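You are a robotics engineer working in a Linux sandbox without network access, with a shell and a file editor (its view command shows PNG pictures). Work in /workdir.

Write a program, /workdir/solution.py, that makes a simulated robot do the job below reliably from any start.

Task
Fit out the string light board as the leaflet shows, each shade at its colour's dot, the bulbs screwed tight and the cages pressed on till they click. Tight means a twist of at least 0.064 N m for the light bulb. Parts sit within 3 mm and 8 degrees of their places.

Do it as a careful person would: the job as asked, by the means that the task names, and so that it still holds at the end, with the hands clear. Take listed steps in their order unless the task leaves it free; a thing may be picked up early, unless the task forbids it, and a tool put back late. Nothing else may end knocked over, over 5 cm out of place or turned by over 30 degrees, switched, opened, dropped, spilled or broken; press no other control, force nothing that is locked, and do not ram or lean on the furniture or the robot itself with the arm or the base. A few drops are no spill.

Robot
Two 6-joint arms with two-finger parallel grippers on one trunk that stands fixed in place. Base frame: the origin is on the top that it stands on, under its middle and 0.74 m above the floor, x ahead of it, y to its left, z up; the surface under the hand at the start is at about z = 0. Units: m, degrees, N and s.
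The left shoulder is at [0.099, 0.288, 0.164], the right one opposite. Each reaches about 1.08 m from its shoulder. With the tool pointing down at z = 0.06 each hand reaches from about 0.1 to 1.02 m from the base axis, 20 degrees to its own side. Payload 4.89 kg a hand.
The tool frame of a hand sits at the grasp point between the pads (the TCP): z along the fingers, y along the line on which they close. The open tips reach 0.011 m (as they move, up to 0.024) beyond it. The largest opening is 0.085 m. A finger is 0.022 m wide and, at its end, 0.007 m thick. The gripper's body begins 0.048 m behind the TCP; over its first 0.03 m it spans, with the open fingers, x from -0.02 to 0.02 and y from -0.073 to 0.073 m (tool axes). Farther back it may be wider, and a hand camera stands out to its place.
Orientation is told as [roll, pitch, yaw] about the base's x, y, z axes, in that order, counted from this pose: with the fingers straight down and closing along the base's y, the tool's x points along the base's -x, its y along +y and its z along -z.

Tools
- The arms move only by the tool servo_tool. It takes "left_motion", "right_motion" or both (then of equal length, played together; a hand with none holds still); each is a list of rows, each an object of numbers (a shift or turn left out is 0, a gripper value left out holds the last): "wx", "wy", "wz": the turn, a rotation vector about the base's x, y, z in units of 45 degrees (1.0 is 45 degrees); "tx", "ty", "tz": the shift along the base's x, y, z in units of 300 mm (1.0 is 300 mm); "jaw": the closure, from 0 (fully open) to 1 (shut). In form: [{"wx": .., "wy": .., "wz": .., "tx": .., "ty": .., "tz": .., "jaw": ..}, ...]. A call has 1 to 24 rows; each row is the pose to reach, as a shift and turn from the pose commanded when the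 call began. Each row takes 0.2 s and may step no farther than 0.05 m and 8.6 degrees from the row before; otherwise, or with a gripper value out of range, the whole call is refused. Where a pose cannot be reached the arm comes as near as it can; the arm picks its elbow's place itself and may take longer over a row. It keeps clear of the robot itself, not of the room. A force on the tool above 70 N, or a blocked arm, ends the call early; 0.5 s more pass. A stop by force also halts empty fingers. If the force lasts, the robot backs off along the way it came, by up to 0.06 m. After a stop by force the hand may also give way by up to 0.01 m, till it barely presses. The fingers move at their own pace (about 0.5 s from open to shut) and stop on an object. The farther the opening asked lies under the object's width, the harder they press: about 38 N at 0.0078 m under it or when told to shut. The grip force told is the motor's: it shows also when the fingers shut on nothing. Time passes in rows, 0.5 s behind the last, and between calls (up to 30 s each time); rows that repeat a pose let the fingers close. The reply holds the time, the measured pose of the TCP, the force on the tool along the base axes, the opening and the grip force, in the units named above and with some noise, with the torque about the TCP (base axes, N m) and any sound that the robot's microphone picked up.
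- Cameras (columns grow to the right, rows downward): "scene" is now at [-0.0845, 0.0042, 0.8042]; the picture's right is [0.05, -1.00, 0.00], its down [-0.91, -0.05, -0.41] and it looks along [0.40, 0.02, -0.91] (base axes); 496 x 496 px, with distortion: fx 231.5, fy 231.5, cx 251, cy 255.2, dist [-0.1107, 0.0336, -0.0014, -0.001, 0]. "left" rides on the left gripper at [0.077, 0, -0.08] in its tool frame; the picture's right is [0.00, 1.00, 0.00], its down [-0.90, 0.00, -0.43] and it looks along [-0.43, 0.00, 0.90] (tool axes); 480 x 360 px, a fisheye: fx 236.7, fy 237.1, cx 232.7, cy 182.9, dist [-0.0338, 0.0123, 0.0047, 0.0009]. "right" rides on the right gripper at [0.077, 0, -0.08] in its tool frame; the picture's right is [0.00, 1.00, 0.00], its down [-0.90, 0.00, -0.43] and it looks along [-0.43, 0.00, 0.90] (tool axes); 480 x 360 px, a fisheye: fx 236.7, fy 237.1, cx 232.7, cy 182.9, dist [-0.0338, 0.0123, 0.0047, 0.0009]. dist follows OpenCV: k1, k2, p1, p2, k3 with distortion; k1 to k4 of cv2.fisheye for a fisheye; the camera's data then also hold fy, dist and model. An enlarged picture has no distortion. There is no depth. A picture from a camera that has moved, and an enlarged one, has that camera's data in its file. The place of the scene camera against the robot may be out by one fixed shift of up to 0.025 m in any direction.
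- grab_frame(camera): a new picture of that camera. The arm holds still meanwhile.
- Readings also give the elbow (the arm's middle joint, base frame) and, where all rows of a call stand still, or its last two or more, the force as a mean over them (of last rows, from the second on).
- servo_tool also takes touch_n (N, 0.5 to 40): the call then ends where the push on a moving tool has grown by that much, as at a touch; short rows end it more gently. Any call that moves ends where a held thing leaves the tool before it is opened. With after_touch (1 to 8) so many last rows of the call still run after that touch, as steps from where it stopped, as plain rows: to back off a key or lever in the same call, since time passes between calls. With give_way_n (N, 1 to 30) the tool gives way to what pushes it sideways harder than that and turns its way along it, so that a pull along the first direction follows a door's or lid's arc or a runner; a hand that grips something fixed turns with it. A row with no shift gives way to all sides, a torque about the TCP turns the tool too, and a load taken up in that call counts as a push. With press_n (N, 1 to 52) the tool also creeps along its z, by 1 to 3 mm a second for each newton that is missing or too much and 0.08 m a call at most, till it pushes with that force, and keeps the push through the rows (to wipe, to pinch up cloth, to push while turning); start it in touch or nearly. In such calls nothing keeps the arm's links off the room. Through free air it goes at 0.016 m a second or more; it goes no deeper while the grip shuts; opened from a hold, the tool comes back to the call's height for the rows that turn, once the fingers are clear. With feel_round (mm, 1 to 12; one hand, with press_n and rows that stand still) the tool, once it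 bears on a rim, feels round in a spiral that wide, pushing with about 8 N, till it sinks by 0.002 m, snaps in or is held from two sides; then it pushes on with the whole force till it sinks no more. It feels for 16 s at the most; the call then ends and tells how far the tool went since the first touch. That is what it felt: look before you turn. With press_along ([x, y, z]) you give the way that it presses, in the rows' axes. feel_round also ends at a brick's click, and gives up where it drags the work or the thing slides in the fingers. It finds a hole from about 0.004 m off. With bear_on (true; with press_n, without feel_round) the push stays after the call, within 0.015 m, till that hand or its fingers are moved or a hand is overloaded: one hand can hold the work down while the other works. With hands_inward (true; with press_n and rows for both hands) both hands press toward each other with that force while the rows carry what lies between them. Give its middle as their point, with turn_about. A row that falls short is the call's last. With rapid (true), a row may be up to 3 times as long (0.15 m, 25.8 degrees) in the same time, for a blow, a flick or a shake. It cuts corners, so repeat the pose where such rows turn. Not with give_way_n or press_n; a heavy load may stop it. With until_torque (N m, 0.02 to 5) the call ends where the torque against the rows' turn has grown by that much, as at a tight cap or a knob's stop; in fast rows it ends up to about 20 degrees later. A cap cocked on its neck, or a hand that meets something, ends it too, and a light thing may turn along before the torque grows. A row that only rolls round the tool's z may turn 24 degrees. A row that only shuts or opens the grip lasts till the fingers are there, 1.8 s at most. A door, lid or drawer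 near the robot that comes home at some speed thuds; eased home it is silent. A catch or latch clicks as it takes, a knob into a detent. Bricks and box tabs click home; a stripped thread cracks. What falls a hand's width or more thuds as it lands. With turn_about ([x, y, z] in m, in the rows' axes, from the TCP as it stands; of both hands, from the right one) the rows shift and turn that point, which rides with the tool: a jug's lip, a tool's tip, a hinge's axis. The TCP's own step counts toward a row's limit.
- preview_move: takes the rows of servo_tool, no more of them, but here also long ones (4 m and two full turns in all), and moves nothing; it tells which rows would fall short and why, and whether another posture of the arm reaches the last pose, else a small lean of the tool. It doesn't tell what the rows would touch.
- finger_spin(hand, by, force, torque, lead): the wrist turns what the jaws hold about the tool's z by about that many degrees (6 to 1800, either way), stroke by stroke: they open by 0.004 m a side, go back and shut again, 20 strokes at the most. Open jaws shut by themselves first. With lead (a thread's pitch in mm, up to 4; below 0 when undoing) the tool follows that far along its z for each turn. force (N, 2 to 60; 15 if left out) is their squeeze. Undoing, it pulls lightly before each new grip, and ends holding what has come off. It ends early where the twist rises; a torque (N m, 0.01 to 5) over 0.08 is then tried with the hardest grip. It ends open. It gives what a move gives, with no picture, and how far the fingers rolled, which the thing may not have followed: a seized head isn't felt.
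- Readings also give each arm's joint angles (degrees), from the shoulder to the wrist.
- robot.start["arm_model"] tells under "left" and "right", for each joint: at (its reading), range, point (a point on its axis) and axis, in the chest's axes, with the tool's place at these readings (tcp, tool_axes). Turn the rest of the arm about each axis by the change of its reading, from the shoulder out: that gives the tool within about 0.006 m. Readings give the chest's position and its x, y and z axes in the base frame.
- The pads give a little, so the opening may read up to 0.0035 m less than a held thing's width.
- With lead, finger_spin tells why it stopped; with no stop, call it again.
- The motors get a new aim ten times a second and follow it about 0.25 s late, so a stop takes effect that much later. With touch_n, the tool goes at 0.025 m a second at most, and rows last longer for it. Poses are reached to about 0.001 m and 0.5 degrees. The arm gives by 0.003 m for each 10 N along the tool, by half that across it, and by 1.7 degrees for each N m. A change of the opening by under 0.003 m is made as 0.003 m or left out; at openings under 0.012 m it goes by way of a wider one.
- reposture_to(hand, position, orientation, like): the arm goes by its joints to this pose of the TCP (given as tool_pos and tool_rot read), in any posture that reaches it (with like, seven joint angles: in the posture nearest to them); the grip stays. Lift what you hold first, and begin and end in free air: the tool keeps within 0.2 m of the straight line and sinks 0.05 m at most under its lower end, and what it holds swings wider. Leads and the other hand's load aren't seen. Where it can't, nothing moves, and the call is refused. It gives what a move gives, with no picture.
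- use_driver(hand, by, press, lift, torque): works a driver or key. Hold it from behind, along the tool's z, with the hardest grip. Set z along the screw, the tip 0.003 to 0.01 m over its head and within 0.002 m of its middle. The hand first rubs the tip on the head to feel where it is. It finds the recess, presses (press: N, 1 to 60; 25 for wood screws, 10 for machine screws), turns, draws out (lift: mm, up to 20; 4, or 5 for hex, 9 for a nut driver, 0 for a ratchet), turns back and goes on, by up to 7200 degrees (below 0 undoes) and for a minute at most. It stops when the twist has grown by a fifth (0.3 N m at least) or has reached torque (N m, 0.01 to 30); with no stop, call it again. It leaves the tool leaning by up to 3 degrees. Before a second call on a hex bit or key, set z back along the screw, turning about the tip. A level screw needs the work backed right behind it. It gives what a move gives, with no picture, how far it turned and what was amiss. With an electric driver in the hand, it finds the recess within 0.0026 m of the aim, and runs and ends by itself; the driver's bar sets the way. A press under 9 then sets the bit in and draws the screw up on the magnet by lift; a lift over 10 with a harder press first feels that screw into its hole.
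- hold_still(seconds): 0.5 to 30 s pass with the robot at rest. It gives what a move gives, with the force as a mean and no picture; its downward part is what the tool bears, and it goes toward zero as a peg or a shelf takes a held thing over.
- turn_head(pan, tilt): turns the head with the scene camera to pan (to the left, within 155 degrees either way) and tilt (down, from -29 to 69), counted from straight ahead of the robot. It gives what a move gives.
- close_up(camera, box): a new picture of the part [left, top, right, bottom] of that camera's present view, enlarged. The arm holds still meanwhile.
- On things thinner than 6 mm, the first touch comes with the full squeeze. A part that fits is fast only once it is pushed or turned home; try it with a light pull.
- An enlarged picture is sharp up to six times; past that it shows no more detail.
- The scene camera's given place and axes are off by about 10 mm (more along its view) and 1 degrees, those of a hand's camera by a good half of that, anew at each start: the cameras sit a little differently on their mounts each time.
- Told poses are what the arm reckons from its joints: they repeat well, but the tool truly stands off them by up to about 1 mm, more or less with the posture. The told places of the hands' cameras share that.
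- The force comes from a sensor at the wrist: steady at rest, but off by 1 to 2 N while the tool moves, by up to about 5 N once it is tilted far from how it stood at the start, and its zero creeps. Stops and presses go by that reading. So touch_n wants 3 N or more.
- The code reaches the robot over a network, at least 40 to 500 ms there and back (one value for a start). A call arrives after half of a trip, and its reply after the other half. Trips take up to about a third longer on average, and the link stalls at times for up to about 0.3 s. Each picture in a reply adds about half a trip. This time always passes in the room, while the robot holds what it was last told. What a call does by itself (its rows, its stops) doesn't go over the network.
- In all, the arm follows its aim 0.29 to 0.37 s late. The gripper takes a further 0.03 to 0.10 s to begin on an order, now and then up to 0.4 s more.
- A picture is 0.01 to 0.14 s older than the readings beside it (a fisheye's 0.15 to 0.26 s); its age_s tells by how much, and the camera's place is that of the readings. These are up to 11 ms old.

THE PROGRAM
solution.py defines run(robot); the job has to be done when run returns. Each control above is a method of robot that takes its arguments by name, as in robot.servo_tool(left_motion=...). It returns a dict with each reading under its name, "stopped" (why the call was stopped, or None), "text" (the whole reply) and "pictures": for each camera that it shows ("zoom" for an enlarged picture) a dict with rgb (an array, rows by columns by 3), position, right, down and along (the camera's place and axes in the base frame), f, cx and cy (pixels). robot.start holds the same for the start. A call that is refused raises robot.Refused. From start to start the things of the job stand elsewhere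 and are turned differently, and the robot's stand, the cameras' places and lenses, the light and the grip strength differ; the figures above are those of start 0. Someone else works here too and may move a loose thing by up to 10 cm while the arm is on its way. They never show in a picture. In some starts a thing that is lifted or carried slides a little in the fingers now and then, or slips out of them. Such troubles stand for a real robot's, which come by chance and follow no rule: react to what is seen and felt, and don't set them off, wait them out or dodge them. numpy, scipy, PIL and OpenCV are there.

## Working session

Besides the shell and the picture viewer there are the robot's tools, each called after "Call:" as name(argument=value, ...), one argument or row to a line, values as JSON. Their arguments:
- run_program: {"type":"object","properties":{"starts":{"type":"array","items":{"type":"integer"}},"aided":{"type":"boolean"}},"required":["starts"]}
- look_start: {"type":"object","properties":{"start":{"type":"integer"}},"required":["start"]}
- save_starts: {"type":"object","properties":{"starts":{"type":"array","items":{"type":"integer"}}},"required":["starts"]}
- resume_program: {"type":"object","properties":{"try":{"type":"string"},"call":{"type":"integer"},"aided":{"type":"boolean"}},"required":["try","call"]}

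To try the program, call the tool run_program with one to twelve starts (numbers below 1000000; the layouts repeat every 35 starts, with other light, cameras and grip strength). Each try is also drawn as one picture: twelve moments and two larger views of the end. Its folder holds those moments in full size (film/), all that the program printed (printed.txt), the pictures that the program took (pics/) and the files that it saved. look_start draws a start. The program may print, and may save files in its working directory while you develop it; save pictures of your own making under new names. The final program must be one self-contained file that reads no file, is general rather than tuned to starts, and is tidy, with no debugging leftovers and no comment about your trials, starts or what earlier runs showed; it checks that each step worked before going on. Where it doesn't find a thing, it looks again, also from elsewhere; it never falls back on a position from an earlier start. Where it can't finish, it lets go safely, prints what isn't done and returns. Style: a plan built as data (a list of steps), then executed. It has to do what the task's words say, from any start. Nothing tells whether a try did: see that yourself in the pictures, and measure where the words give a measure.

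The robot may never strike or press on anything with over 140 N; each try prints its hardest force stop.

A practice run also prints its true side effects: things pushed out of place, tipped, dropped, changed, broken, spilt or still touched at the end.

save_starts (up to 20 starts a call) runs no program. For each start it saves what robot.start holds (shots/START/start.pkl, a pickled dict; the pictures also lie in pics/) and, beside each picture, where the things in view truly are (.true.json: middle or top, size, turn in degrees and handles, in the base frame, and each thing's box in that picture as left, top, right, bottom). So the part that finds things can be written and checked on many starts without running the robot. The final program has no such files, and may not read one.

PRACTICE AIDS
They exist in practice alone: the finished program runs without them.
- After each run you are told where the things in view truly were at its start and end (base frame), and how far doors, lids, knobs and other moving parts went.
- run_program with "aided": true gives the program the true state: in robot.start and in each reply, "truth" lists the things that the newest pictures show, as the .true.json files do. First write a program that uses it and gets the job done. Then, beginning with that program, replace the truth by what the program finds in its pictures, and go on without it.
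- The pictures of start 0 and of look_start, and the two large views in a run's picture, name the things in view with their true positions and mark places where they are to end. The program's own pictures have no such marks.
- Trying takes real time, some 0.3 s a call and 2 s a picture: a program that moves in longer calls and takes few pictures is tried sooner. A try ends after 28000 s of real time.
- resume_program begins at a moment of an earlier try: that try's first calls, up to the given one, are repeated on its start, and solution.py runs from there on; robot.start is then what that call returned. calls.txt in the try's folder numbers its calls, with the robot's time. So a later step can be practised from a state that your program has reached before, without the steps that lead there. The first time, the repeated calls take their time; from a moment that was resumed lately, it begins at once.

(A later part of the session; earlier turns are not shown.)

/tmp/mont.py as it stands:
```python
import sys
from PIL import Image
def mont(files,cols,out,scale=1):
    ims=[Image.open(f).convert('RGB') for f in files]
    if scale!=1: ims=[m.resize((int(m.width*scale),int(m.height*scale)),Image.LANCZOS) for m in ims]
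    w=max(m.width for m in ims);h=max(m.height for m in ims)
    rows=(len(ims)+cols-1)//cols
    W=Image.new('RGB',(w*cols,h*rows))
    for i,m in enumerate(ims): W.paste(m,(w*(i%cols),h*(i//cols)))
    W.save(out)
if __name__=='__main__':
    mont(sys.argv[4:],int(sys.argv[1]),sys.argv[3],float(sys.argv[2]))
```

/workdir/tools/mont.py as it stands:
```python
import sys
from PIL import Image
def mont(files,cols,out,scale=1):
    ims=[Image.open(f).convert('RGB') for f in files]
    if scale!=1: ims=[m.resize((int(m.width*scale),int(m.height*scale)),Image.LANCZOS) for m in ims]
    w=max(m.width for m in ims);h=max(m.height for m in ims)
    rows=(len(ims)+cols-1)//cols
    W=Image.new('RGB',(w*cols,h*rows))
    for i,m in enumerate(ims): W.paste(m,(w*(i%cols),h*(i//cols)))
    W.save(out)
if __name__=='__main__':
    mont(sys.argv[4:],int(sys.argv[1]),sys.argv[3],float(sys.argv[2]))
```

```bash
cd /workdir && cat dev/harness.py && cat tools/brief.sh && ls runs/032_start76 && grep -n "" runs/032_start76/printed.txt | cut -c1-200 | head -60
```

```text
# ================= development harness (not part of the program) =================
import pickle as _pk, io as _io, base64 as _b64, time as _tm, os as _os, traceback as _tb
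RESUME = None
_LOG = open("log.txt", "w")
_S = dict(n=0, t=0.0, truth=[], pics=0, meta=[], depth=0, job=None, last=None)
_NAMES = {RING: "ring", LOOK_IN_FINGERS[RING]: "heldring", LOOK_IN_FINGERS[BULB]: "heldbulb", BULB: "bulb", CAGE: "cage", **{v: k for k, v in SHADES.items()}}
_os.makedirs("ov", exist_ok=True)
def _f(a, k=1000, d=1): return "(" + ",".join(f"{x*k:.{d}f}" for x in np.ravel(a)) + ")"
def log(*a): print(f"{_S['n']:4d} {_S['t']:6.1f} " + "  " * _S["depth"], *a, file=_LOG, flush=True)
MAX_SETBACKS, MAX_T = 14, 3600
class _Abort(Exception): pass
class _Spy:
    def __init__(s, robot): s.r, s.start, s.Refused = robot, robot.start, robot.Refused
    def __getattr__(s, name):
        f = getattr(s.r, name)
        def g(**kw):
            try: rep = f(**kw)
            except s.Refused as e:
                log("REFUSED", name, e); raise
            _S["n"] += 1; _S["t"] = rep.get("t", _S["t"])
            if rep.get("pictures"):
                _S["pics"] += 1; _S["truth"] = rep.get("truth") or []
            for h in ("left", "right"):
                rows = kw.get(h + "_motion")
                if rows and name == "servo_tool":
                    o = {k: v for k, v in kw.items() if "motion" not in k}
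                    log(f". {h[0].upper()} {len(rows or [])}r", _f(rep[h + "_tool_pos"]), _f(rep[h + "_tool_rot"], 1, 0), f"w{rep[h+'_grip_width']*1e3:.1f} g{rep[h+'_gripper_force']:.1f}",
                        "F" + _f(rep[h + "_wrist_force"], 1), f"Tz{rep[h+'_wrist_torque'][2]:.3f}", o or "", (rep["stopped"] or "")[:70], rep.get("heard") or "")
            if kw.get("feel_round"): log("FEEL", rep["text"][-330:].replace("\n", " | "))
            if name == "hold_still": log(". still", *[f"{h[0]}:Tz{rep[h+'_wrist_torque'][2]:.3f} Fz{rep[h+'_wrist_force'][2]:.1f}" for h in ("left", "right")], rep.get("heard") or "")
            return rep
        return g
def _truth_near(kind, p):
    key = {"ring": "ring", "shade": "shade", "bulb": "bulb", "cage": "cage", "board": "board"}[kind]
    c = [t for t in _S["truth"] if key in t["name"] and "centre" in t]
    if not c: return ""
    t = min(c, key=lambda t: np.linalg.norm(np.array(t["centre"]) - p))
    return f"err{_f(p - np.array(t['centre']))} tilt{t.get('tilt', 0)} yaw{t.get('yaw', 0)}"
def _overlay(view, pts, tag):
    im = view.picture["rgb"].copy()
    for P, col in pts:
        P = P[view.sees(P)]
        if len(P):
            u, v = project(view.picture, carry(inverse(view.pose), P))
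            for a, b in zip(u, v): cv2.circle(im, (int(a * 16), int(b * 16)), 13, col, -1, cv2.LINE_AA, 4)
    cv2.putText(im, f"{_S['n']} {tag}", (4, 18), 0, 0.55, (255, 255, 255), 2); cv2.putText(im, f"{_S['n']} {tag}", (4, 18), 0, 0.55, (0, 0, 0), 1)
    cv2.imwrite(f"ov/{_S['n']:04d}_{tag.split()[0]}.jpg", im[..., ::-1], [1, 85])
def _outl(view, shape, pose): return carry(pose, shape.outline(carry(inverse(pose), view.origin))[0])
def _wrap(cls, name, show=lambda *a, **k: "", after=None):
    if not hasattr(cls, name): return
    f = getattr(cls, name)
    def g(self, *a, **k):
        log(name, show(self, *a, **k)); _S["depth"] += 1; t0 = _tm.process_time()
        try: r = f(self, *a, **k)
        except Setback as e:
            if not getattr(e, "seen", 0):
                log("SETBACK", e); e.seen = 1; _S["setbacks"] = _S.get("setbacks", 0) + 1
                if _S["setbacks"] > MAX_SETBACKS or _S["t"] > MAX_T: raise _Abort()
            raise
        finally: _S["depth"] -= 1
        if after: after(self, r, *a, **k)
        return r
    g.__name__ = name; setattr(cls, name, g)
_pic = Rig.picture
def _picture(self, hand, points=None):
    v = _pic(self, hand, points); _S["last"] = v
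    _S["meta"].append(dict(n=_S["n"], k=_S["pics"], hand=hand.name, tool=v.tool, blockers=v.blockers.astype(np.float32), correction=hand.camera.correction, width=hand.width,
                           truth=_S["truth"], picture={k: x for k, x in v.picture.items() if k != "rgb"}))
    return v
Rig.picture = _picture
_bf = best_fit
def best_fit(views, shape, guesses, *a, **k):
    r = _bf(views, shape, guesses, *a, **k)
    log(f"fit {shape.kind} sup{r[1]:.2f} at{_f(r[0][:3,3])} tilt{angle_between(r[0][:3,2], UP):.1f} moved{_f(r[0][:3,3]-guesses[0][:3,3])}", _truth_near(shape.kind, r[0][:3, 3]))
    _S["meta"][-1].setdefault("fits", []).append((_NAMES[shape], guesses[0], r))
    _overlay(views[0], [(_outl(views[0], shape, r[0]), (0, 255, 255))], f"{shape.kind} {r[1]:.2f}")
    return r
_fb = fit_board
def fit_board(views, pose, *a, **k):
    r = _fb(views, pose, *a, **k)
    if _S["job"] and len(_S["job"].calibrated) == 2:
        log(f"fit board sup{r[1]:.2f} moved{_f(r[0][:2,3]-pose[:2,3])} {turn_between(pose, r[0])[2]:.2f}deg")
        _S["meta"][-1]["board"] = (pose, r)
    return r
_cal = calibrate
def calibrate(views, boards):
    r = _cal(views, boards); c = views[0].camera.correction
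    log(f"cal n{len(views)} agreed{r[1]:.2f} board{_f(r[0][:2,3])} corr{_f(c[:3,3])}{_f(turn_between(np.eye(4), c), 1, 2)}"); return r
_cp = choose_pick
def choose_pick(*a, **k):
    t0 = _tm.process_time(); p = _cp(*a, **k)
    log(f"pick {p.hand.name} part{_f(p.part.pose[:3,3], d=0)} tilt{angle_between(p.tool[:3,2], -UP):.0f} gap{p.gap*1e3:.1f} open{p.opening*1e3:.0f} cost{p.hold.cost} cpu{_tm.process_time()-t0:.1f}"); return p
def _after_survey(self, r, *a, **k):
    b = self.bench
    log("missing", [b.missing(x) for x in STOCK], "clutter", len(b.clutter))
    for p in b.loose: log("  loose", _NAMES[p.shape], _f(p.pose[:3, 3], d=0), f"tilt{angle_between(p.pose[:3,2], UP):.0f}")
def _after_load(self, r, hand, *a, **k): log("grasp", _f(hand.grasp[:3, 3]), _f(hand.grasp[:3, 2], 1, 3), hand.name, "corr", _f(hand.camera.correction[:3, 3]))
_st = lambda self, step, *a, **k: f"{_NAMES[step.shape]} {step.socket}"
_wrap(Job, "survey", after=_after_survey); _wrap(Job, "sight_load", after=_after_load)
for _n in ("calibrate", "fetch", "hand_over", "put_down", "recover", "close_on", "let_go", "stand_clear", "sight_part", "start_thread", "review", "settle", "lower", "line_up", "stroke", "inspect"): _wrap(Job, _n)
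_wrap(Job, "seat_ring", lambda self, step, high: f"high {high:.0f}")
_wrap(Rig, "home_in", lambda self, hand, goal: _f(goal[:3, 3]))
_wrap(Job, "sits", _st, lambda self, r, *a, **k: log("->", r)); _wrap(Job, "perched", _st, lambda self, r, *a, **k: log("->", r is not None))
for _n in {s.action.__name__ for s in PLAN}: _wrap(Job, _n, _st)
PLAN = [s._replace(action=getattr(Job, s.action.__name__)) for s in PLAN]
class _P(_pk.Pickler):
    def persistent_id(s, o):
        if isinstance(o, Shape): return ("shape", _NAMES[o])
        if isinstance(o, _Spy): return ("robot",)
        if isinstance(o, type) and o in (Job, Rig, Hand, Arm, Camera, Bench, Part, Solid, Step, Pick, Hold): return ("cls", o.__name__)
        if callable(o) and getattr(Job, getattr(o, "__name__", ""), None) is o: return ("act", o.__name__)
        if isinstance(o, np.ndarray) and o.dtype == np.uint8 and o.ndim == 3: return ("img", o.shape)
class _U(_pk.Unpickler):
    def persistent_load(s, i):
        return ({v: k for k, v in _NAMES.items()}[i[1]] if i[0] == "shape" else _S["spy"] if i[0] == "robot" else globals()[i[1]] if i[0] == "cls"
                else getattr(Job, i[1]) if i[0] == "act" else np.zeros(i[1], np.uint8))
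_att = Job.attempt
_STATES = {}
def _attempt(self, action, *a):
    _S["job"] = self
    if a and a[0] in PLAN:
        k = PLAN.index(a[0])
        if RESUME and k < RESUME[0] or k >= STOP_AT or a[0].socket not in ONLY: return True
        if k not in _STATES:
            b = _io.BytesIO(); _P(b).dump(self); _STATES[k] = (_S["n"], b.getvalue())
        log(f"=== step {k}")
    elif RESUME and action.__name__ in ("rise", "survey"): return True
    return _att(self, action, *a)
Job.attempt = _attempt
STOP_AT, ONLY = 99, range(5)
_run = run
def run(robot):
    spy = _S["spy"] = _Spy(robot); t0 = _tm.process_time()
    if RESUME:
        _S["n"] = RESUME[1]; job = _U(_io.BytesIO(_b64.b64decode(RESUME[2]))).load()
        job.begun = {(s.shape, s.socket) if isinstance(s, Step) else s for s in job.begun}
        job.__dict__.setdefault("pick", None); job.bench.__dict__.setdefault("mishaps", [])
        def init(self, robot): self.__dict__.update(job.__dict__)
        Job.__init__ = init
    try: _run(spy)
    except _Abort: print("ABORTED")
    except Exception:
        log(_tb.format_exc()); raise
    finally:
        _pk.dump(dict(meta=_S["meta"], states=_STATES), open("meta.pkl", "wb"))
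        print(f"calls {_S['n']} t {_S['t']:.0f} pics {_S['pics']} cpu {_tm.process_time()-t0:.0f}")
#!/bin/bash
# brief.sh RUN [FROM_STEP] [LINES]
awk -v k="=== step ${2:-0}\$" '$0 ~ k {f=1} f' /workdir/runs/$1/log.txt | grep -E "===|fit (ring|shade|bulb|cage)|SETBACK|seat_ring|FEEL|->|put_down|hand_over|survey|REFUSED" | sed -E 's/^ *([0-9]+) +[0-9.]+ +/\1 /; s/ yaw[-0-9.]+//; s/moved/mv/' | cut -c1-120 | head -${3:-60}
calls.txt
film
film.png
log.txt
meta.pkl
ov
pics
printed.txt
solution.py
1:put_on: stopped in row 1 (left hand): the held thing left the tool; the commanded pose is now the measured one
2:put_on: the bulb had to be moved to where it can be taken well
3:put_on: the fingers met something on the way in
4:put_on: the fingers met something on the way in
5:put_on: the fingers met something on the way in
6:put_on: the fingers met something on the way in
7:put_on: the fingers met something on the way in
8:put_on: the fingers met something on the way in
9:put_on: the fingers met something on the way in
10:put_on: the fingers met something on the way in
11:put_on: stopped in row 17 (right hand): the held thing left the tool; the commanded pose is now the measured one
12:put_on: no way to pass the part to the other hand
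13:Not done: put_on the bulb at the pink dot
14:Not done: tighten the bulb at the pink dot
15:Not done: put_on the cage at the pink dot
16:Not done: press the cage at the pink dot
17:calls 820 t 1548 pics 144 cpu 83
```

View /workdir/runs/032_start76/film.png

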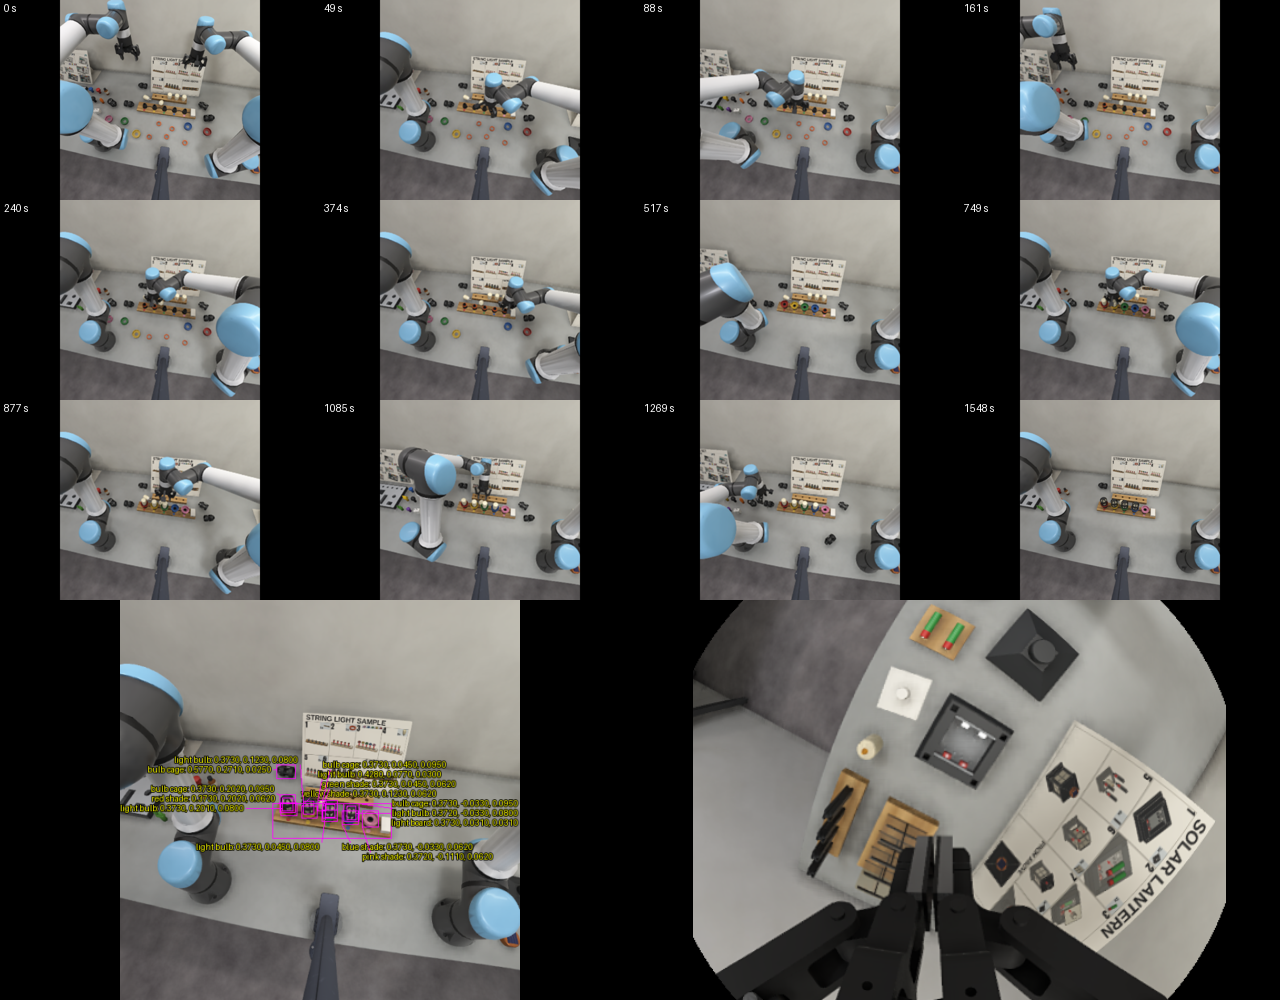

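```bash
cd /workdir && ls runs/032_start76/film; python3 tools/mont.py 4 0.8 /tmp/m.png $(ls runs/032_start76/film/* | head -12); grep -nE "SETBACK|=== step|hand_over|put_down|survey" runs/032_start76/log.txt | cut -c1-130 | sed -n 1,90p
```

```text
00_0s.png
01_49s.png
02_88s.png
03_161s.png
04_240s.png
05_374s.png
06_517s.png
07_749s.png
08_877s.png
09_1085s.png
10_1269s.png
11_1548s.png
3:   2    2.0  survey 
64:  63   98.2  === step 0
99:  80  138.6  === step 1
115:  88  150.7      SETBACK stopped in row 1 (left hand): the held thing left the tool; the commanded pose is now the measured on
129:  91  154.9      survey 
213: 142  246.1  === step 2
266: 168  291.3  === step 3
318: 193  335.6  === step 4
368: 216  375.5  === step 5
406: 235  416.0  === step 6
445: 255  458.3  === step 7
480: 271  482.8  === step 8
514: 286  503.2  === step 9
553: 306  539.9  === step 10
590: 323  574.4  === step 11
657: 372  655.2  === step 12
696: 391  696.7  === step 13
760: 435  778.7  === step 14
796: 451  808.7  === step 15
850: 487  876.6  === step 16
867: 496  898.1      put_down 
874: 501  910.7      SETBACK the bulb had to be moved to where it can be taken well
892: 509  922.8      hand_over 
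930: 530  976.6  === step 17
991: 573 1051.5  === step 18
1003: 578 1059.1        SETBACK the fingers met something on the way in
1017: 584 1067.2        SETBACK the fingers met something on the way in
1033: 591 1085.1        SETBACK the fingers met something on the way in
1047: 597 1093.2        SETBACK the fingers met something on the way in
1063: 604 1110.4        SETBACK the fingers met something on the way in
1077: 610 1118.6        SETBACK the fingers met something on the way in
1093: 617 1135.8        SETBACK the fingers met something on the way in
1107: 623 1144.0        SETBACK the fingers met something on the way in
1111: 625 1150.7  === step 20
1127: 632 1164.6      hand_over 
1129: 633 1168.8        SETBACK stopped in row 17 (right hand): the held thing left the tool; the commanded pose is now the measur
1143: 636 1173.4      survey 
1185: 672 1238.7      hand_over 
1186: 672 1238.7        SETBACK no way to pass the part to the other hand
1190: 673 1242.1      put_down 
1222: 688 1277.5      hand_over 
1258: 708 1323.2  === step 21
1271: 714 1330.0  === step 22
1287: 721 1342.9      hand_over 
1326: 744 1400.5  === step 23
1339: 750 1407.1  === step 24
1360: 759 1421.2      hand_over 
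1395: 778 1463.4  === step 25
1408: 784 1470.5  === step 26
1426: 793 1490.2      hand_over 
1461: 812 1533.7  === step 27
```

View /tmp/m.png

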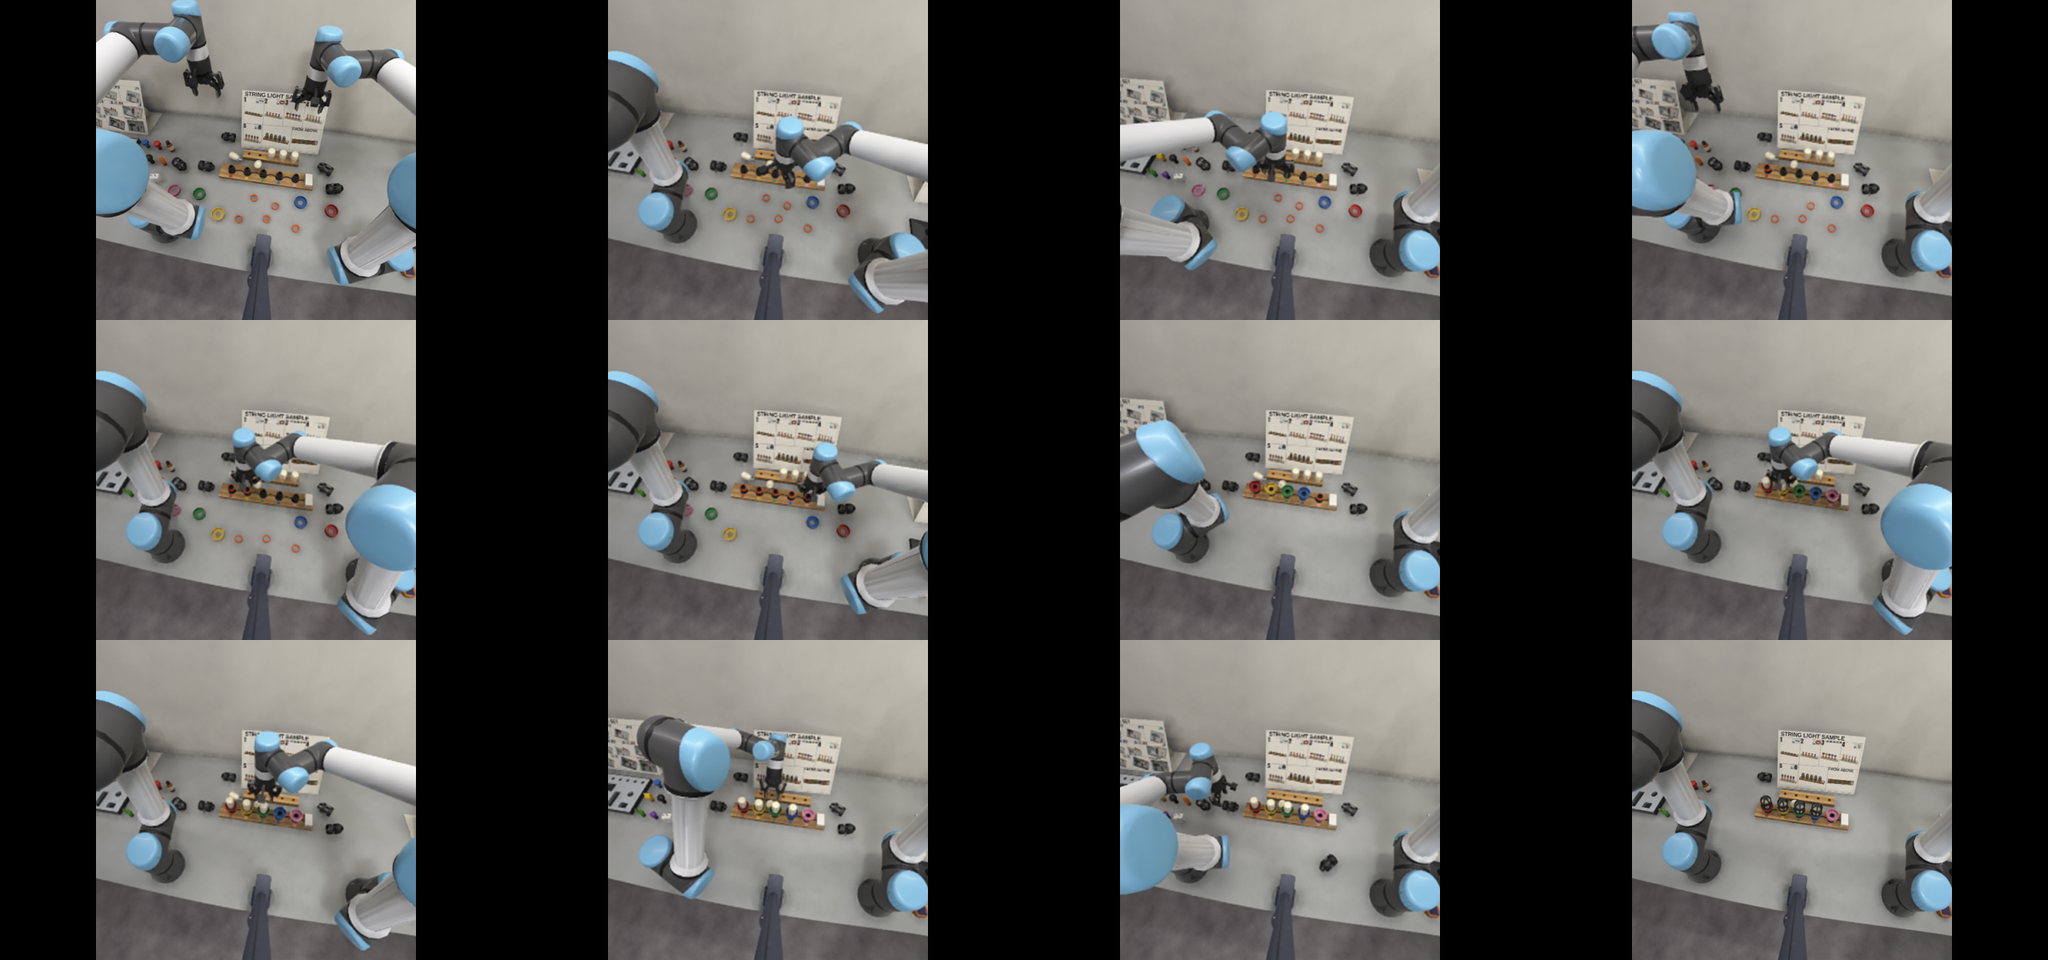

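```bash
cd /workdir && ls runs/032_start76/pics | head -40; ls runs/032_start76/pics | wc -l; python3 - <<'E'
import pickle,numpy as np
m=pickle.load(open('runs/032_start76/meta.pkl','rb'))['meta']
for x in m:
    if x['picture'].get('model')=='fisheye' and x['hand']=='right': print(x['n'],x['k'],np.round(x['tool'][:3,3],2))
E
grep -E "\. R .*r \(1?[0-9]{2,3}\.[0-9],-(6|7|8)[0-9]{2}" runs/032_start76/log.txt | cut -c1-150 | head -40
```

```text
000_left.json
000_left.png
000_right.json
000_right.png
000_scene.json
000_scene.png
006_left.json
006_left.png
008_left.json
008_left.png
011_left.json
011_left.png
013_left.json
013_left.png
016_left.json
016_left.png
018_left.json
018_left.png
022_right.json
022_right.png
025_right.json
025_right.png
027_right.json
027_right.png
029_right.json
029_right.png
032_right.json
032_right.png
034_right.json
034_right.png
037_right.json
037_right.png
039_right.json
039_right.png
041_right.json
041_right.png
044_right.json
044_right.png
046_right.json
046_right.png
294
18 7 [ 0.32 -0.6   0.32]
20 8 [ 0.42 -0.42  0.34]
22 9 [ 0.52 -0.26  0.36]
24 10 [ 0.42 -0.12  0.34]
26 11 [ 0.28 -0.12  0.28]
28 12 [ 0.33 -0.33  0.28]
30 13 [0.37 0.05 0.25]
32 14 [0.37 0.05 0.14]
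34 15 [0.33 0.05 0.14]
36 16 [0.3  0.01 0.15]
38 17 [0.3  0.01 0.15]
40 18 [0.3  0.01 0.15]
42 19 [0.3  0.01 0.15]
44 20 [0.3  0.01 0.15]
106 40 [ 0.32 -0.6   0.32]
108 41 [ 0.42 -0.42  0.34]
110 42 [ 0.52 -0.26  0.36]
112 43 [ 0.42 -0.12  0.34]
114 44 [ 0.28 -0.12  0.28]
116 45 [ 0.33 -0.33  0.28]
638 109 [ 0.32 -0.6   0.32]
640 110 [ 0.42 -0.42  0.34]
642 111 [ 0.52 -0.26  0.36]
644 112 [ 0.42 -0.12  0.34]
646 113 [ 0.28 -0.12  0.28]
648 114 [ 0.33 -0.33  0.28]
   3    6.7    . R 20r (119.6,-850.0,379.6) (0,0,-60) w85.1 g0.1 F(-0.4,0.7,-0.2) Tz-0.010   
  45   67.6      . R 20r (435.8,-671.0,302.2) (0,0,18) w85.1 g0.1 F(-0.1,0.6,-0.1) Tz0.010   
  46   70.9      . R 13r (120.6,-849.7,379.9) (-0,-0,-60) w85.1 g0.1 F(0.2,0.2,-0.5) Tz0.010   
 217  382.4      . R 24r (153.0,-875.8,313.7) (0,-0,-76) w49.6 g0.1 F(-0.1,0.5,-0.3) Tz-0.010   
 287  509.4      . R 24r (153.8,-845.4,372.3) (0,0,-58) w71.1 g0.1 F(-0.3,0.2,-0.8) Tz-0.010   
 288  510.7      . R 3r (119.5,-849.8,380.4) (0,0,-60) w71.1 g0.1 F(-0.1,0.9,-0.3) Tz-0.010   
 488  882.7      . R 24r (290.5,-811.9,346.4) (0,0,-50) w50.7 g0.1 F(-0.5,0.6,-0.4) Tz-0.020   
 489  884.8      . R 7r (120.4,-849.9,380.5) (0,0,-60) w50.7 g0.1 F(-0.1,-0.1,-0.3) Tz0.010   
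 586 1074.7      . R 24r (119.3,-850.5,379.9) (-0,-0,-60) w46.8 g0.0 F(-0.3,0.4,-0.5) Tz-0.010   
 649 1193.0        . R 15r (120.2,-850.0,379.7) (0,0,-60) w85.1 g0.1 F(-0.1,0.7,-0.3) Tz-0.020   
 678 1257.5      . R 24r (120.7,-850.3,380.1) (-0,0,-60) w64.1 g0.1 F(0.1,0.0,-0.4) Tz0.000   
 679 1259.5      . R 2r (119.6,-850.3,379.8) (-0,0,-60) w64.1 g0.1 F(-0.1,-0.1,-0.7) Tz0.000   
 732 1377.8      . R 21r (347.3,-738.4,323.1) (9,5,-4) w64.4 g0.1 F(0.5,0.4,-0.3) Tz0.020   
 733 1380.7      . R 11r (119.8,-850.1,380.1) (-0,-0,-60) w64.4 g0.1 F(0.1,0.7,-0.8) Tz0.010   
 785 1476.4      . R 24r (290.7,-812.5,346.9) (0,0,-50) w2.0 g0.2 F(-0.1,0.0,-0.6) Tz0.000   
 786 1478.5      . R 7r (119.3,-850.4,379.9) (-0,0,-60) w2.0 g0.1 F(-0.1,0.1,-0.8) Tz-0.020   
 819 1546.6    . R 24r (141.0,-847.7,375.8) (0,-0,-59) w2.0 g0.0 F(-0.3,-0.2,-0.6) Tz0.000   
 820 1547.9    . R 3r (120.4,-850.1,380.1) (0,-0,-60) w2.0 g0.1 F(0.2,0.3,-0.8) Tz0.010   
```

```bash
cd /workdir && P=runs/032_start76/pics; ls $P | grep right.png | tr '\n' ' '; python3 - <<'E'
import json,glob
for f in sorted(glob.glob('/workdir/runs/032_start76/pics/*_right.json')):
    j=json.load(open(f)); p=j['position']
    if p[1]<-0.5: print(f[-14:],p)
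E
```

```text
000_right.png 022_right.png 025_right.png 027_right.png 029_right.png 032_right.png 034_right.png 037_right.png 039_right.png 041_right.png 044_right.png 046_right.png 049_right.png 051_right.png 054_right.png 129_right.png 132_right.png 134_right.png 136_right.png 138_right.png 140_right.png 695_right.png 697_right.png 699_right.png 701_right.png 703_right.png 705_right.png 022_right.json [0.2838, -0.598, 0.4254]
129_right.json [0.2832, -0.5984, 0.4255]
695_right.json [0.2841, -0.5989, 0.4257]
```

```bash
cd /workdir && P=runs/032_start76/pics; python3 tools/mont.py 3 1.3 /tmp/m.png $P/022_right.png $P/129_right.png $P/695_right.png; sed -n 363,372p runs/032_start76/log.txt | cut -c1-150; sed -n 215,220p runs/032_start76/calls.txt | cut -c1-200
```

```text
 215  375.5    inspect 
 216  375.5      fit board sup1.00 moved(-0.1,0.2) -0.02deg
 216  375.5    sits ring 4
 216  375.5      fit ring sup0.78 at(370.7,-110.9,48.9) tilt0.1 moved(-0.4,1.1,-0.2) err(0.7,0.1,-0.1) tilt0 yaw45.0
 216  375.5    -> True
 216  375.5  === step 5
 216  375.5  put_on red 0
 216  375.5    fetch 
 216  375.5      pick left part(240,-288,8) tilt0 gap27.0 open76 cost0.0 cpu0.3
 217  382.4      . R 24r (153.0,-875.8,313.7) (0,-0,-76) w49.6 g0.1 F(-0.1,0.5,-0.3) Tz-0.010   
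215 375.5 s servo_tool
216 375.6 s close_up
217 382.4 s servo_tool
218 386.0 s servo_tool
219 391.9 s servo_tool
220 394.4 s servo_tool
```

View /tmp/m.png

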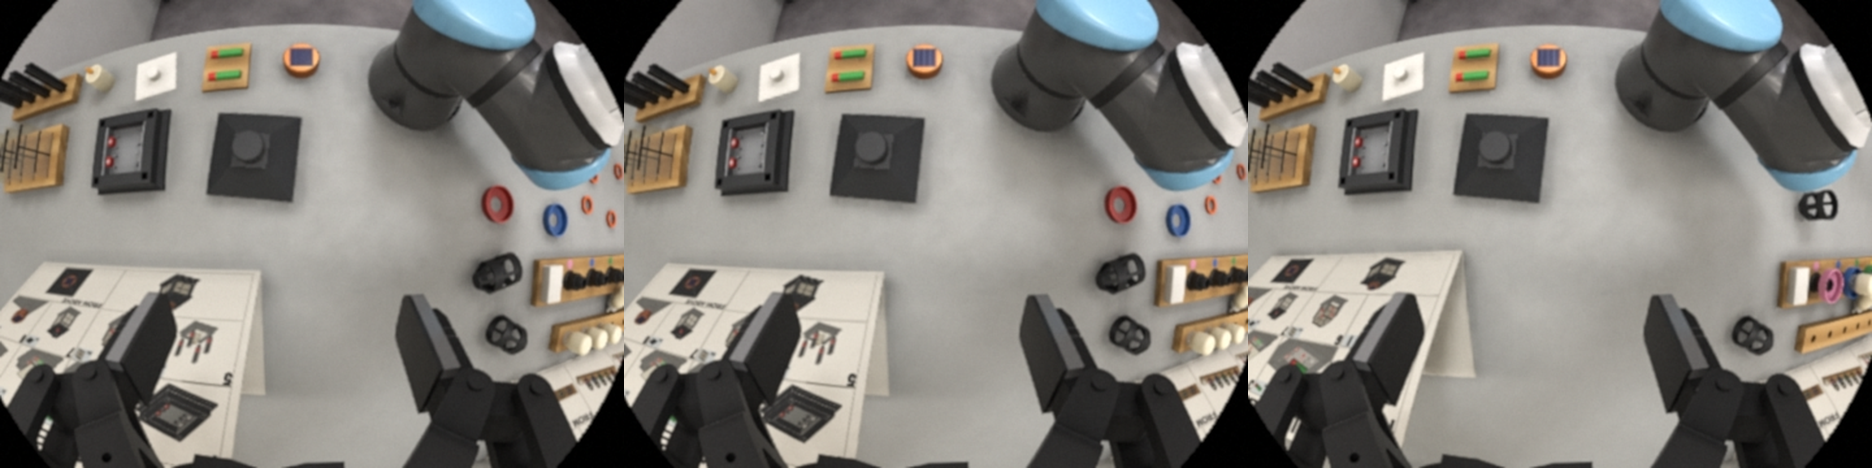

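```bash
cd /workdir && cat > /tmp/nb.py <<'E'
import glob,json,re,cv2,numpy as np
best={}
for d in sorted(glob.glob('runs/0*_start*')):
    s=int(d.split('start')[1]); 
    got={}
    for f in sorted(glob.glob(d+'/pics/*_[lr]*.json'))[:20]:
        j=json.load(open(f)); p=j['position']
        if abs(abs(p[1])-0.6)<0.02 and abs(p[2]-0.425)<0.02: got.setdefault('l' if p[1]>0 else 'r',f[:-5]+'.png')
    if len(got)==2: best[s%35]=got
print(sorted(best))
ims=[]
for k in sorted(best):
    pair=[cv2.resize(cv2.imread(best[k][h]),(240,180),interpolation=cv2.INTER_AREA) for h in 'rl']
    im=np.hstack(pair); cv2.putText(im,str(k),(220,20),0,0.7,(0,0,255),2); ims.append(im)
while len(ims)%4: ims.append(ims[0]*0)
cv2.imwrite('/tmp/m.png',np.vstack([np.hstack(ims[i:i+4]) for i in range(0,len(ims),4)]))
E
python3 /tmp/nb.py
```

```text
[0, 1, 2, 3, 4, 5, 6, 7, 8, 9, 10, 11, 12, 13, 14, 15, 16, 17, 18, 19]
```

View /tmp/m.png

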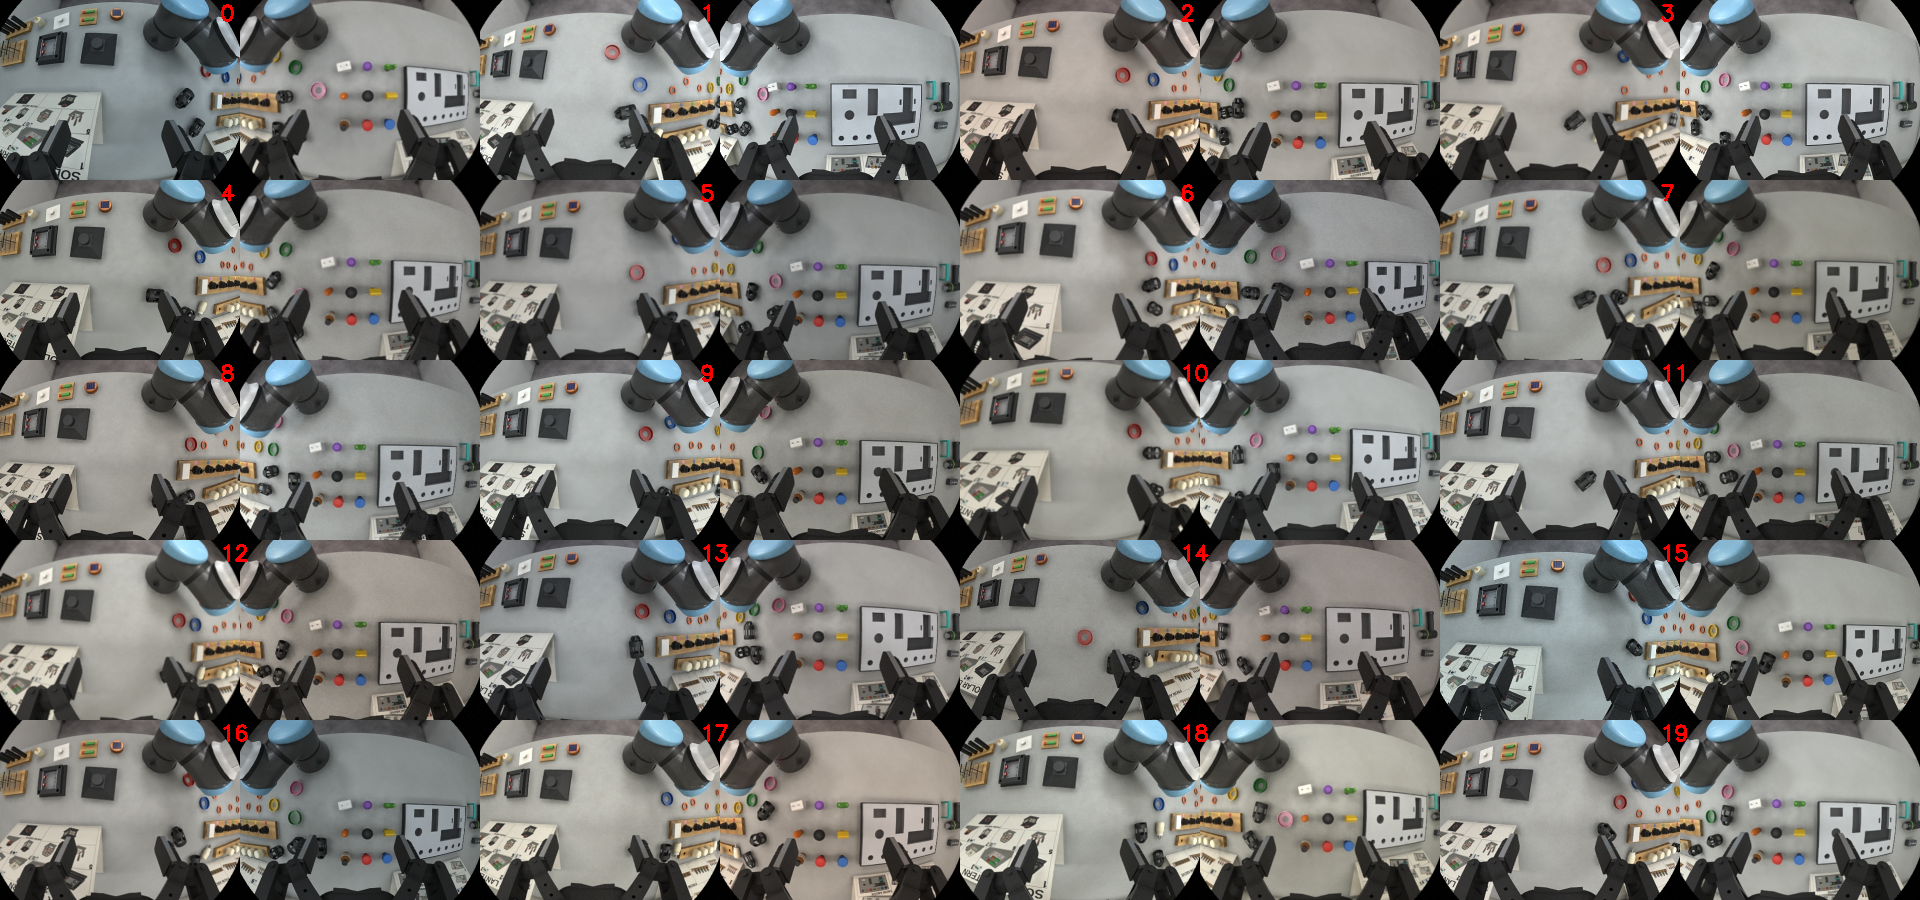

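```bash
cd /workdir && cat dev/lib.py | head -60; ls -d runs/*start70 runs/*start85 runs/*start88; python3 tools/mont.py 3 1.3 /tmp/m.png runs/032_start70/pics/0{22,25}_right.png runs/032_start70/pics/000_scene.png; ls runs/032_start70/pics | grep png | head -16 | tr '\n' ' '
```

```text
import os; os.environ["OMP_NUM_THREADS"]=os.environ["OPENBLAS_NUM_THREADS"]="1"
import pickle,glob,sys,os
src=''.join(open(f).read() for f in sorted(glob.glob('/workdir/src/*.py')))
exec(compile(src,'sol','exec'))
np.set_printoptions(precision=4,suppress=True,linewidth=170)
def sheet(ims,cols,out='/tmp/m.png',scale=1):
    h=max(i.shape[0] for i in ims); w=max(i.shape[1] for i in ims); rows=-(-len(ims)//cols)
    W=np.zeros((rows*h,cols*w,3),np.uint8)
    for k,i in enumerate(ims):
        if i.dtype!=np.uint8: i=np.clip(i*255,0,255).astype(np.uint8)
        if i.ndim==2: i=np.dstack([i]*3)
        W[k//cols*h:k//cols*h+i.shape[0],k%cols*w:k%cols*w+i.shape[1]]=i
    if scale!=1: W=cv2.resize(W,None,fx=scale,fy=scale,interpolation=cv2.INTER_AREA if scale<1 else cv2.INTER_CUBIC)
    cv2.imwrite(out,W[...,::-1])
def load_survey(s,run='010'):
    class R: start=pickle.load(open(f'/workdir/shots/{s}/start.pkl','rb'))
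    rig=Rig(R); D=pickle.load(open(f'/workdir/runs/{run}_start{s}/data.pkl','rb')); V=[]; T={}
    for h in rig.hands: h.aim=hand_pose((0.4,0.55*h.arm.side,0.36))
    for hn,pose,w,c,tr in D['views']:
        h=rig.hands[hn=='right']; h.pose=pose; h.width=w
        V.append(View(c,h.camera,pose,rig.blockers(h)))
        for t in tr or []: T[(t['name'],tuple(np.round(t['centre'],2)))]=t
    return rig,V,list(T.values())
def draw(view,items,scale=2):
    im=cv2.resize(view.picture['rgb'],None,fx=scale,fy=scale,interpolation=cv2.INTER_CUBIC)
    for pts,col in items:
        u,v=project(view.picture,carry(inverse(view.pose),pts))
        for a,b in zip(u,v):
            if abs(a)<2e3 and abs(b)<2e3: cv2.circle(im,(int((a+0.5)*scale*16-8),int((b+0.5)*scale*16-8)),12,col,-1,cv2.LINE_AA,4)
    return im
def outl(view,shape,pose):
    p=carry(pose,shape.outline(carry(inverse(pose),view.origin))[0]); return p[view.sees(p)]
def load_log(run,s):
    class R: start=pickle.load(open(f'/workdir/shots/{s}/start.pkl','rb'))
    rig=Rig(R); out=[]
    for i,(t,r) in enumerate(pickle.load(open(f'/workdir/runs/{run}_start{s}/log.pkl','rb'))):
        if 'left_tool_pos' in r:
            rig.read(r)
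            for h in rig.hands: h.aim=h.pose
        for k,c in (r.get('pictures') or {}).items():
            if k=='scene': continue
            h=min(rig.hands,key=lambda h:np.linalg.norm((h.pose@h.camera.mount)[:3,3]-c['position']))
            v=View(c,h.camera,h.pose,rig.blockers(h)); v.hand=h; v.index=i; v.truth=r.get('truth'); v.kind=k; v.width=h.width; out.append(v)
    return rig,out
def calibrated(rig,s):
    _,V=load_log('006',s); boards={}
    for h in rig.hands:
        W=[v for v in V if v.hand.name==h.name and v.kind!='zoom'][-12:]
        sc,B=find_flat([W[8],W[11]],BOARD_BLOTS,(0.16,0.27))
        P,ag=calibrate(W,[match([v],BOARD_BLOTS[1:],[B],0.016,(0.06,0.18),0.0015)[0][1] for v in W]); P,ag=calibrate(W,[P]*len(W))
        h.camera.correction=W[0].camera.correction; boards[h.name]=P
    return boards
def tpose(t):
    return frame(t['centre'],UP)
NAMES={RING:'ring',LOOK_IN_FINGERS[RING]:'heldring',LOOK_IN_FINGERS[BULB]:'heldbulb',BULB:'bulb',CAGE:'cage',**{v:k for k,v in SHADES.items()}}; BYNAME={v:k for k,v in NAMES.items()}
def load_meta(run):
    M=pickle.load(open(f'/workdir/runs/{run}/meta.pkl','rb'))['meta']
    files=[f for f in sorted(glob.glob(f'/workdir/runs/{run}/pics/*.png'),key=lambda f:int(os.path.basename(f).split('_')[0])) if not os.path.basename(f).startswith('000_')]
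    files=files[len(files)-len(M):] if len(files)>=len(M) else None
    for m,f in zip(M,files): m['file']=f
runs/032_start70
runs/032_start85
runs/032_start88
000_left.png 000_right.png 000_scene.png 006_left.png 008_left.png 011_left.png 013_left.png 016_left.png 018_left.png 022_right.png 025_right.png 027_right.png 029_right.png 032_right.png 034_right.png 037_right.png 
```

View /tmp/m.png

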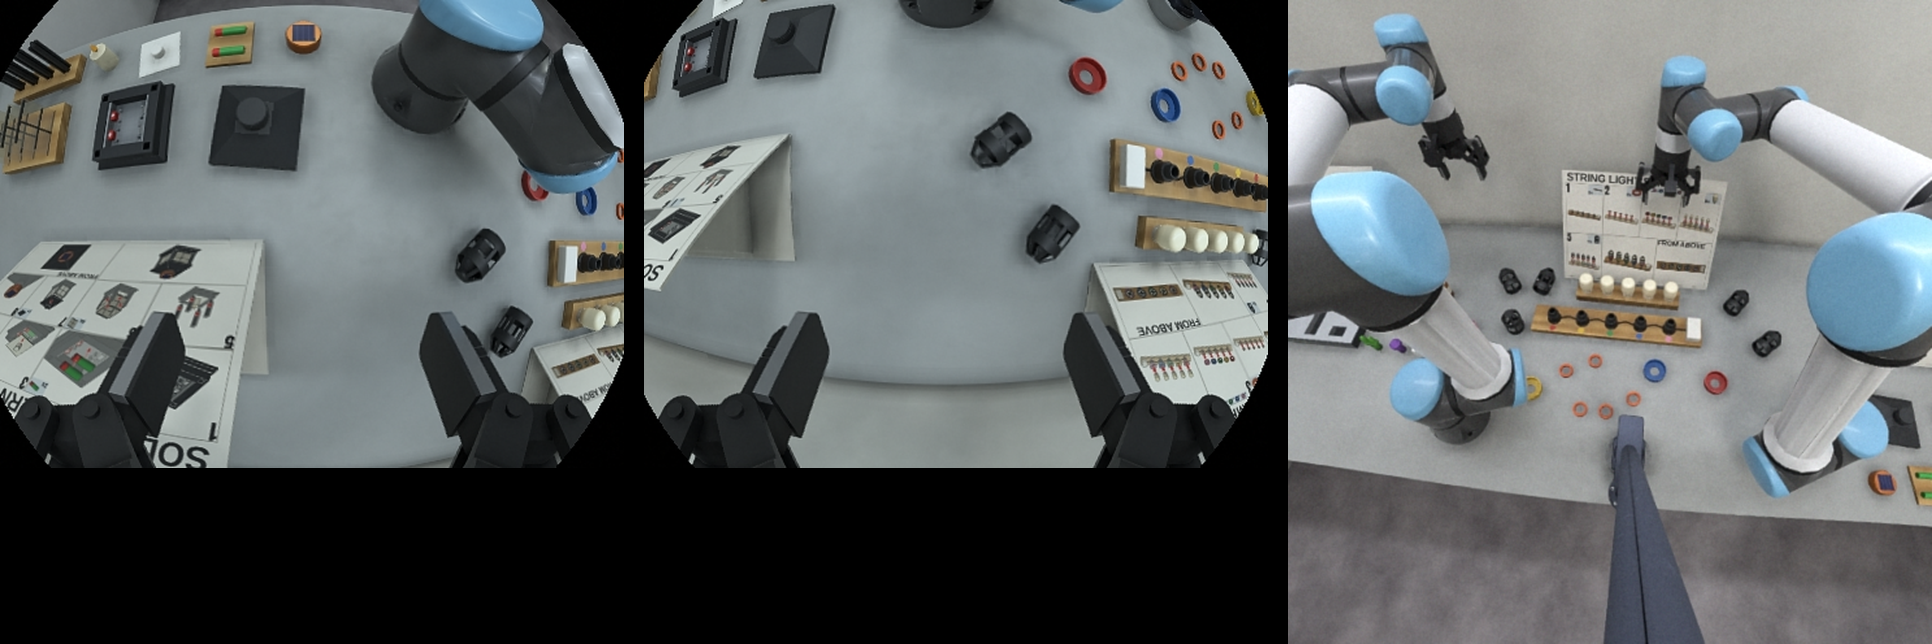

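```bash
cd /workdir && sed -n 60,90p dev/lib.py; cat dev/cases.py
```

```text
    for m,f in zip(M,files): m['file']=f
    for h in ('left','right'):
        g=[]
        for m in [m for m in M if m['hand']==h and m['picture'].get('model')=='fisheye'][1:4]: m['greys']=g; view_of(m)
        for m in M:
            if m['hand']==h: m['greys']=g or [(155,155,155)]
    return M
def view_of(m):
    cam=Camera.__new__(Camera); cam.correction=m['correction']; cam.greys=m['greys']
    return View(dict(m['picture'],rgb=cv2.imread(m['file'])[...,::-1].copy()),cam,m['tool'],m['blockers'].astype(float))
def truth_near(m,kind,p):
    c=[t for t in m['truth'] if kind in t['name']]
    return min(c,key=lambda t:np.linalg.norm(np.array(t['centre'])-p)) if c else None
import re
def cases(runs, ctx):
    """(run, meta, log lines after) for pictures whose first fit happens under the context name"""
    out=[]
    for run in runs:
        L=open(f'/workdir/runs/{run}/log.txt').read().split('\n'); M={m['n']:m for m in load_meta(run)}
        stack={}; seen=set()
        for l in L:
            if len(l)<14: continue
            mm=re.match(r' *(\d+) +[\d.]+ ( *)(.*)',l)
            if not mm: continue
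            n,d,t=int(mm[1]),len(mm[2])//2,mm[3]
            if t.startswith('fit ') and not t.startswith('fit board'):
                path=[stack.get(k,'') for k in range(d)]
                if path and path[-1].split()[0]==ctx and n not in seen and n in M:
                    seen.add(n); M[n]['run']=run; M[n]['path']=path; out.append(M[n])
            elif re.match(r'[a-z_]+ ',t+' ') : stack[d]=t
    return out
R22=[f'022_start{s}' for s in range(12)]
R25=[f'025_start{s}' for s in (12,13,14,15,16,17,18,19,35,37,41,44)]
import io
class _U(pickle.Unpickler):
    def persistent_load(s,i):
        return (BYNAME[i[1]] if i[0]=='shape' else None if i[0]=='robot' else globals()[i[1]] if i[0]=='cls' else getattr(Job,i[1]) if i[0]=='act' else np.zeros(i[1],np.uint8))
def job_at(run,k): return _U(io.BytesIO(pickle.load(open(f'/workdir/runs/{run}/meta.pkl','rb'))['states'][k][1])).load()
```

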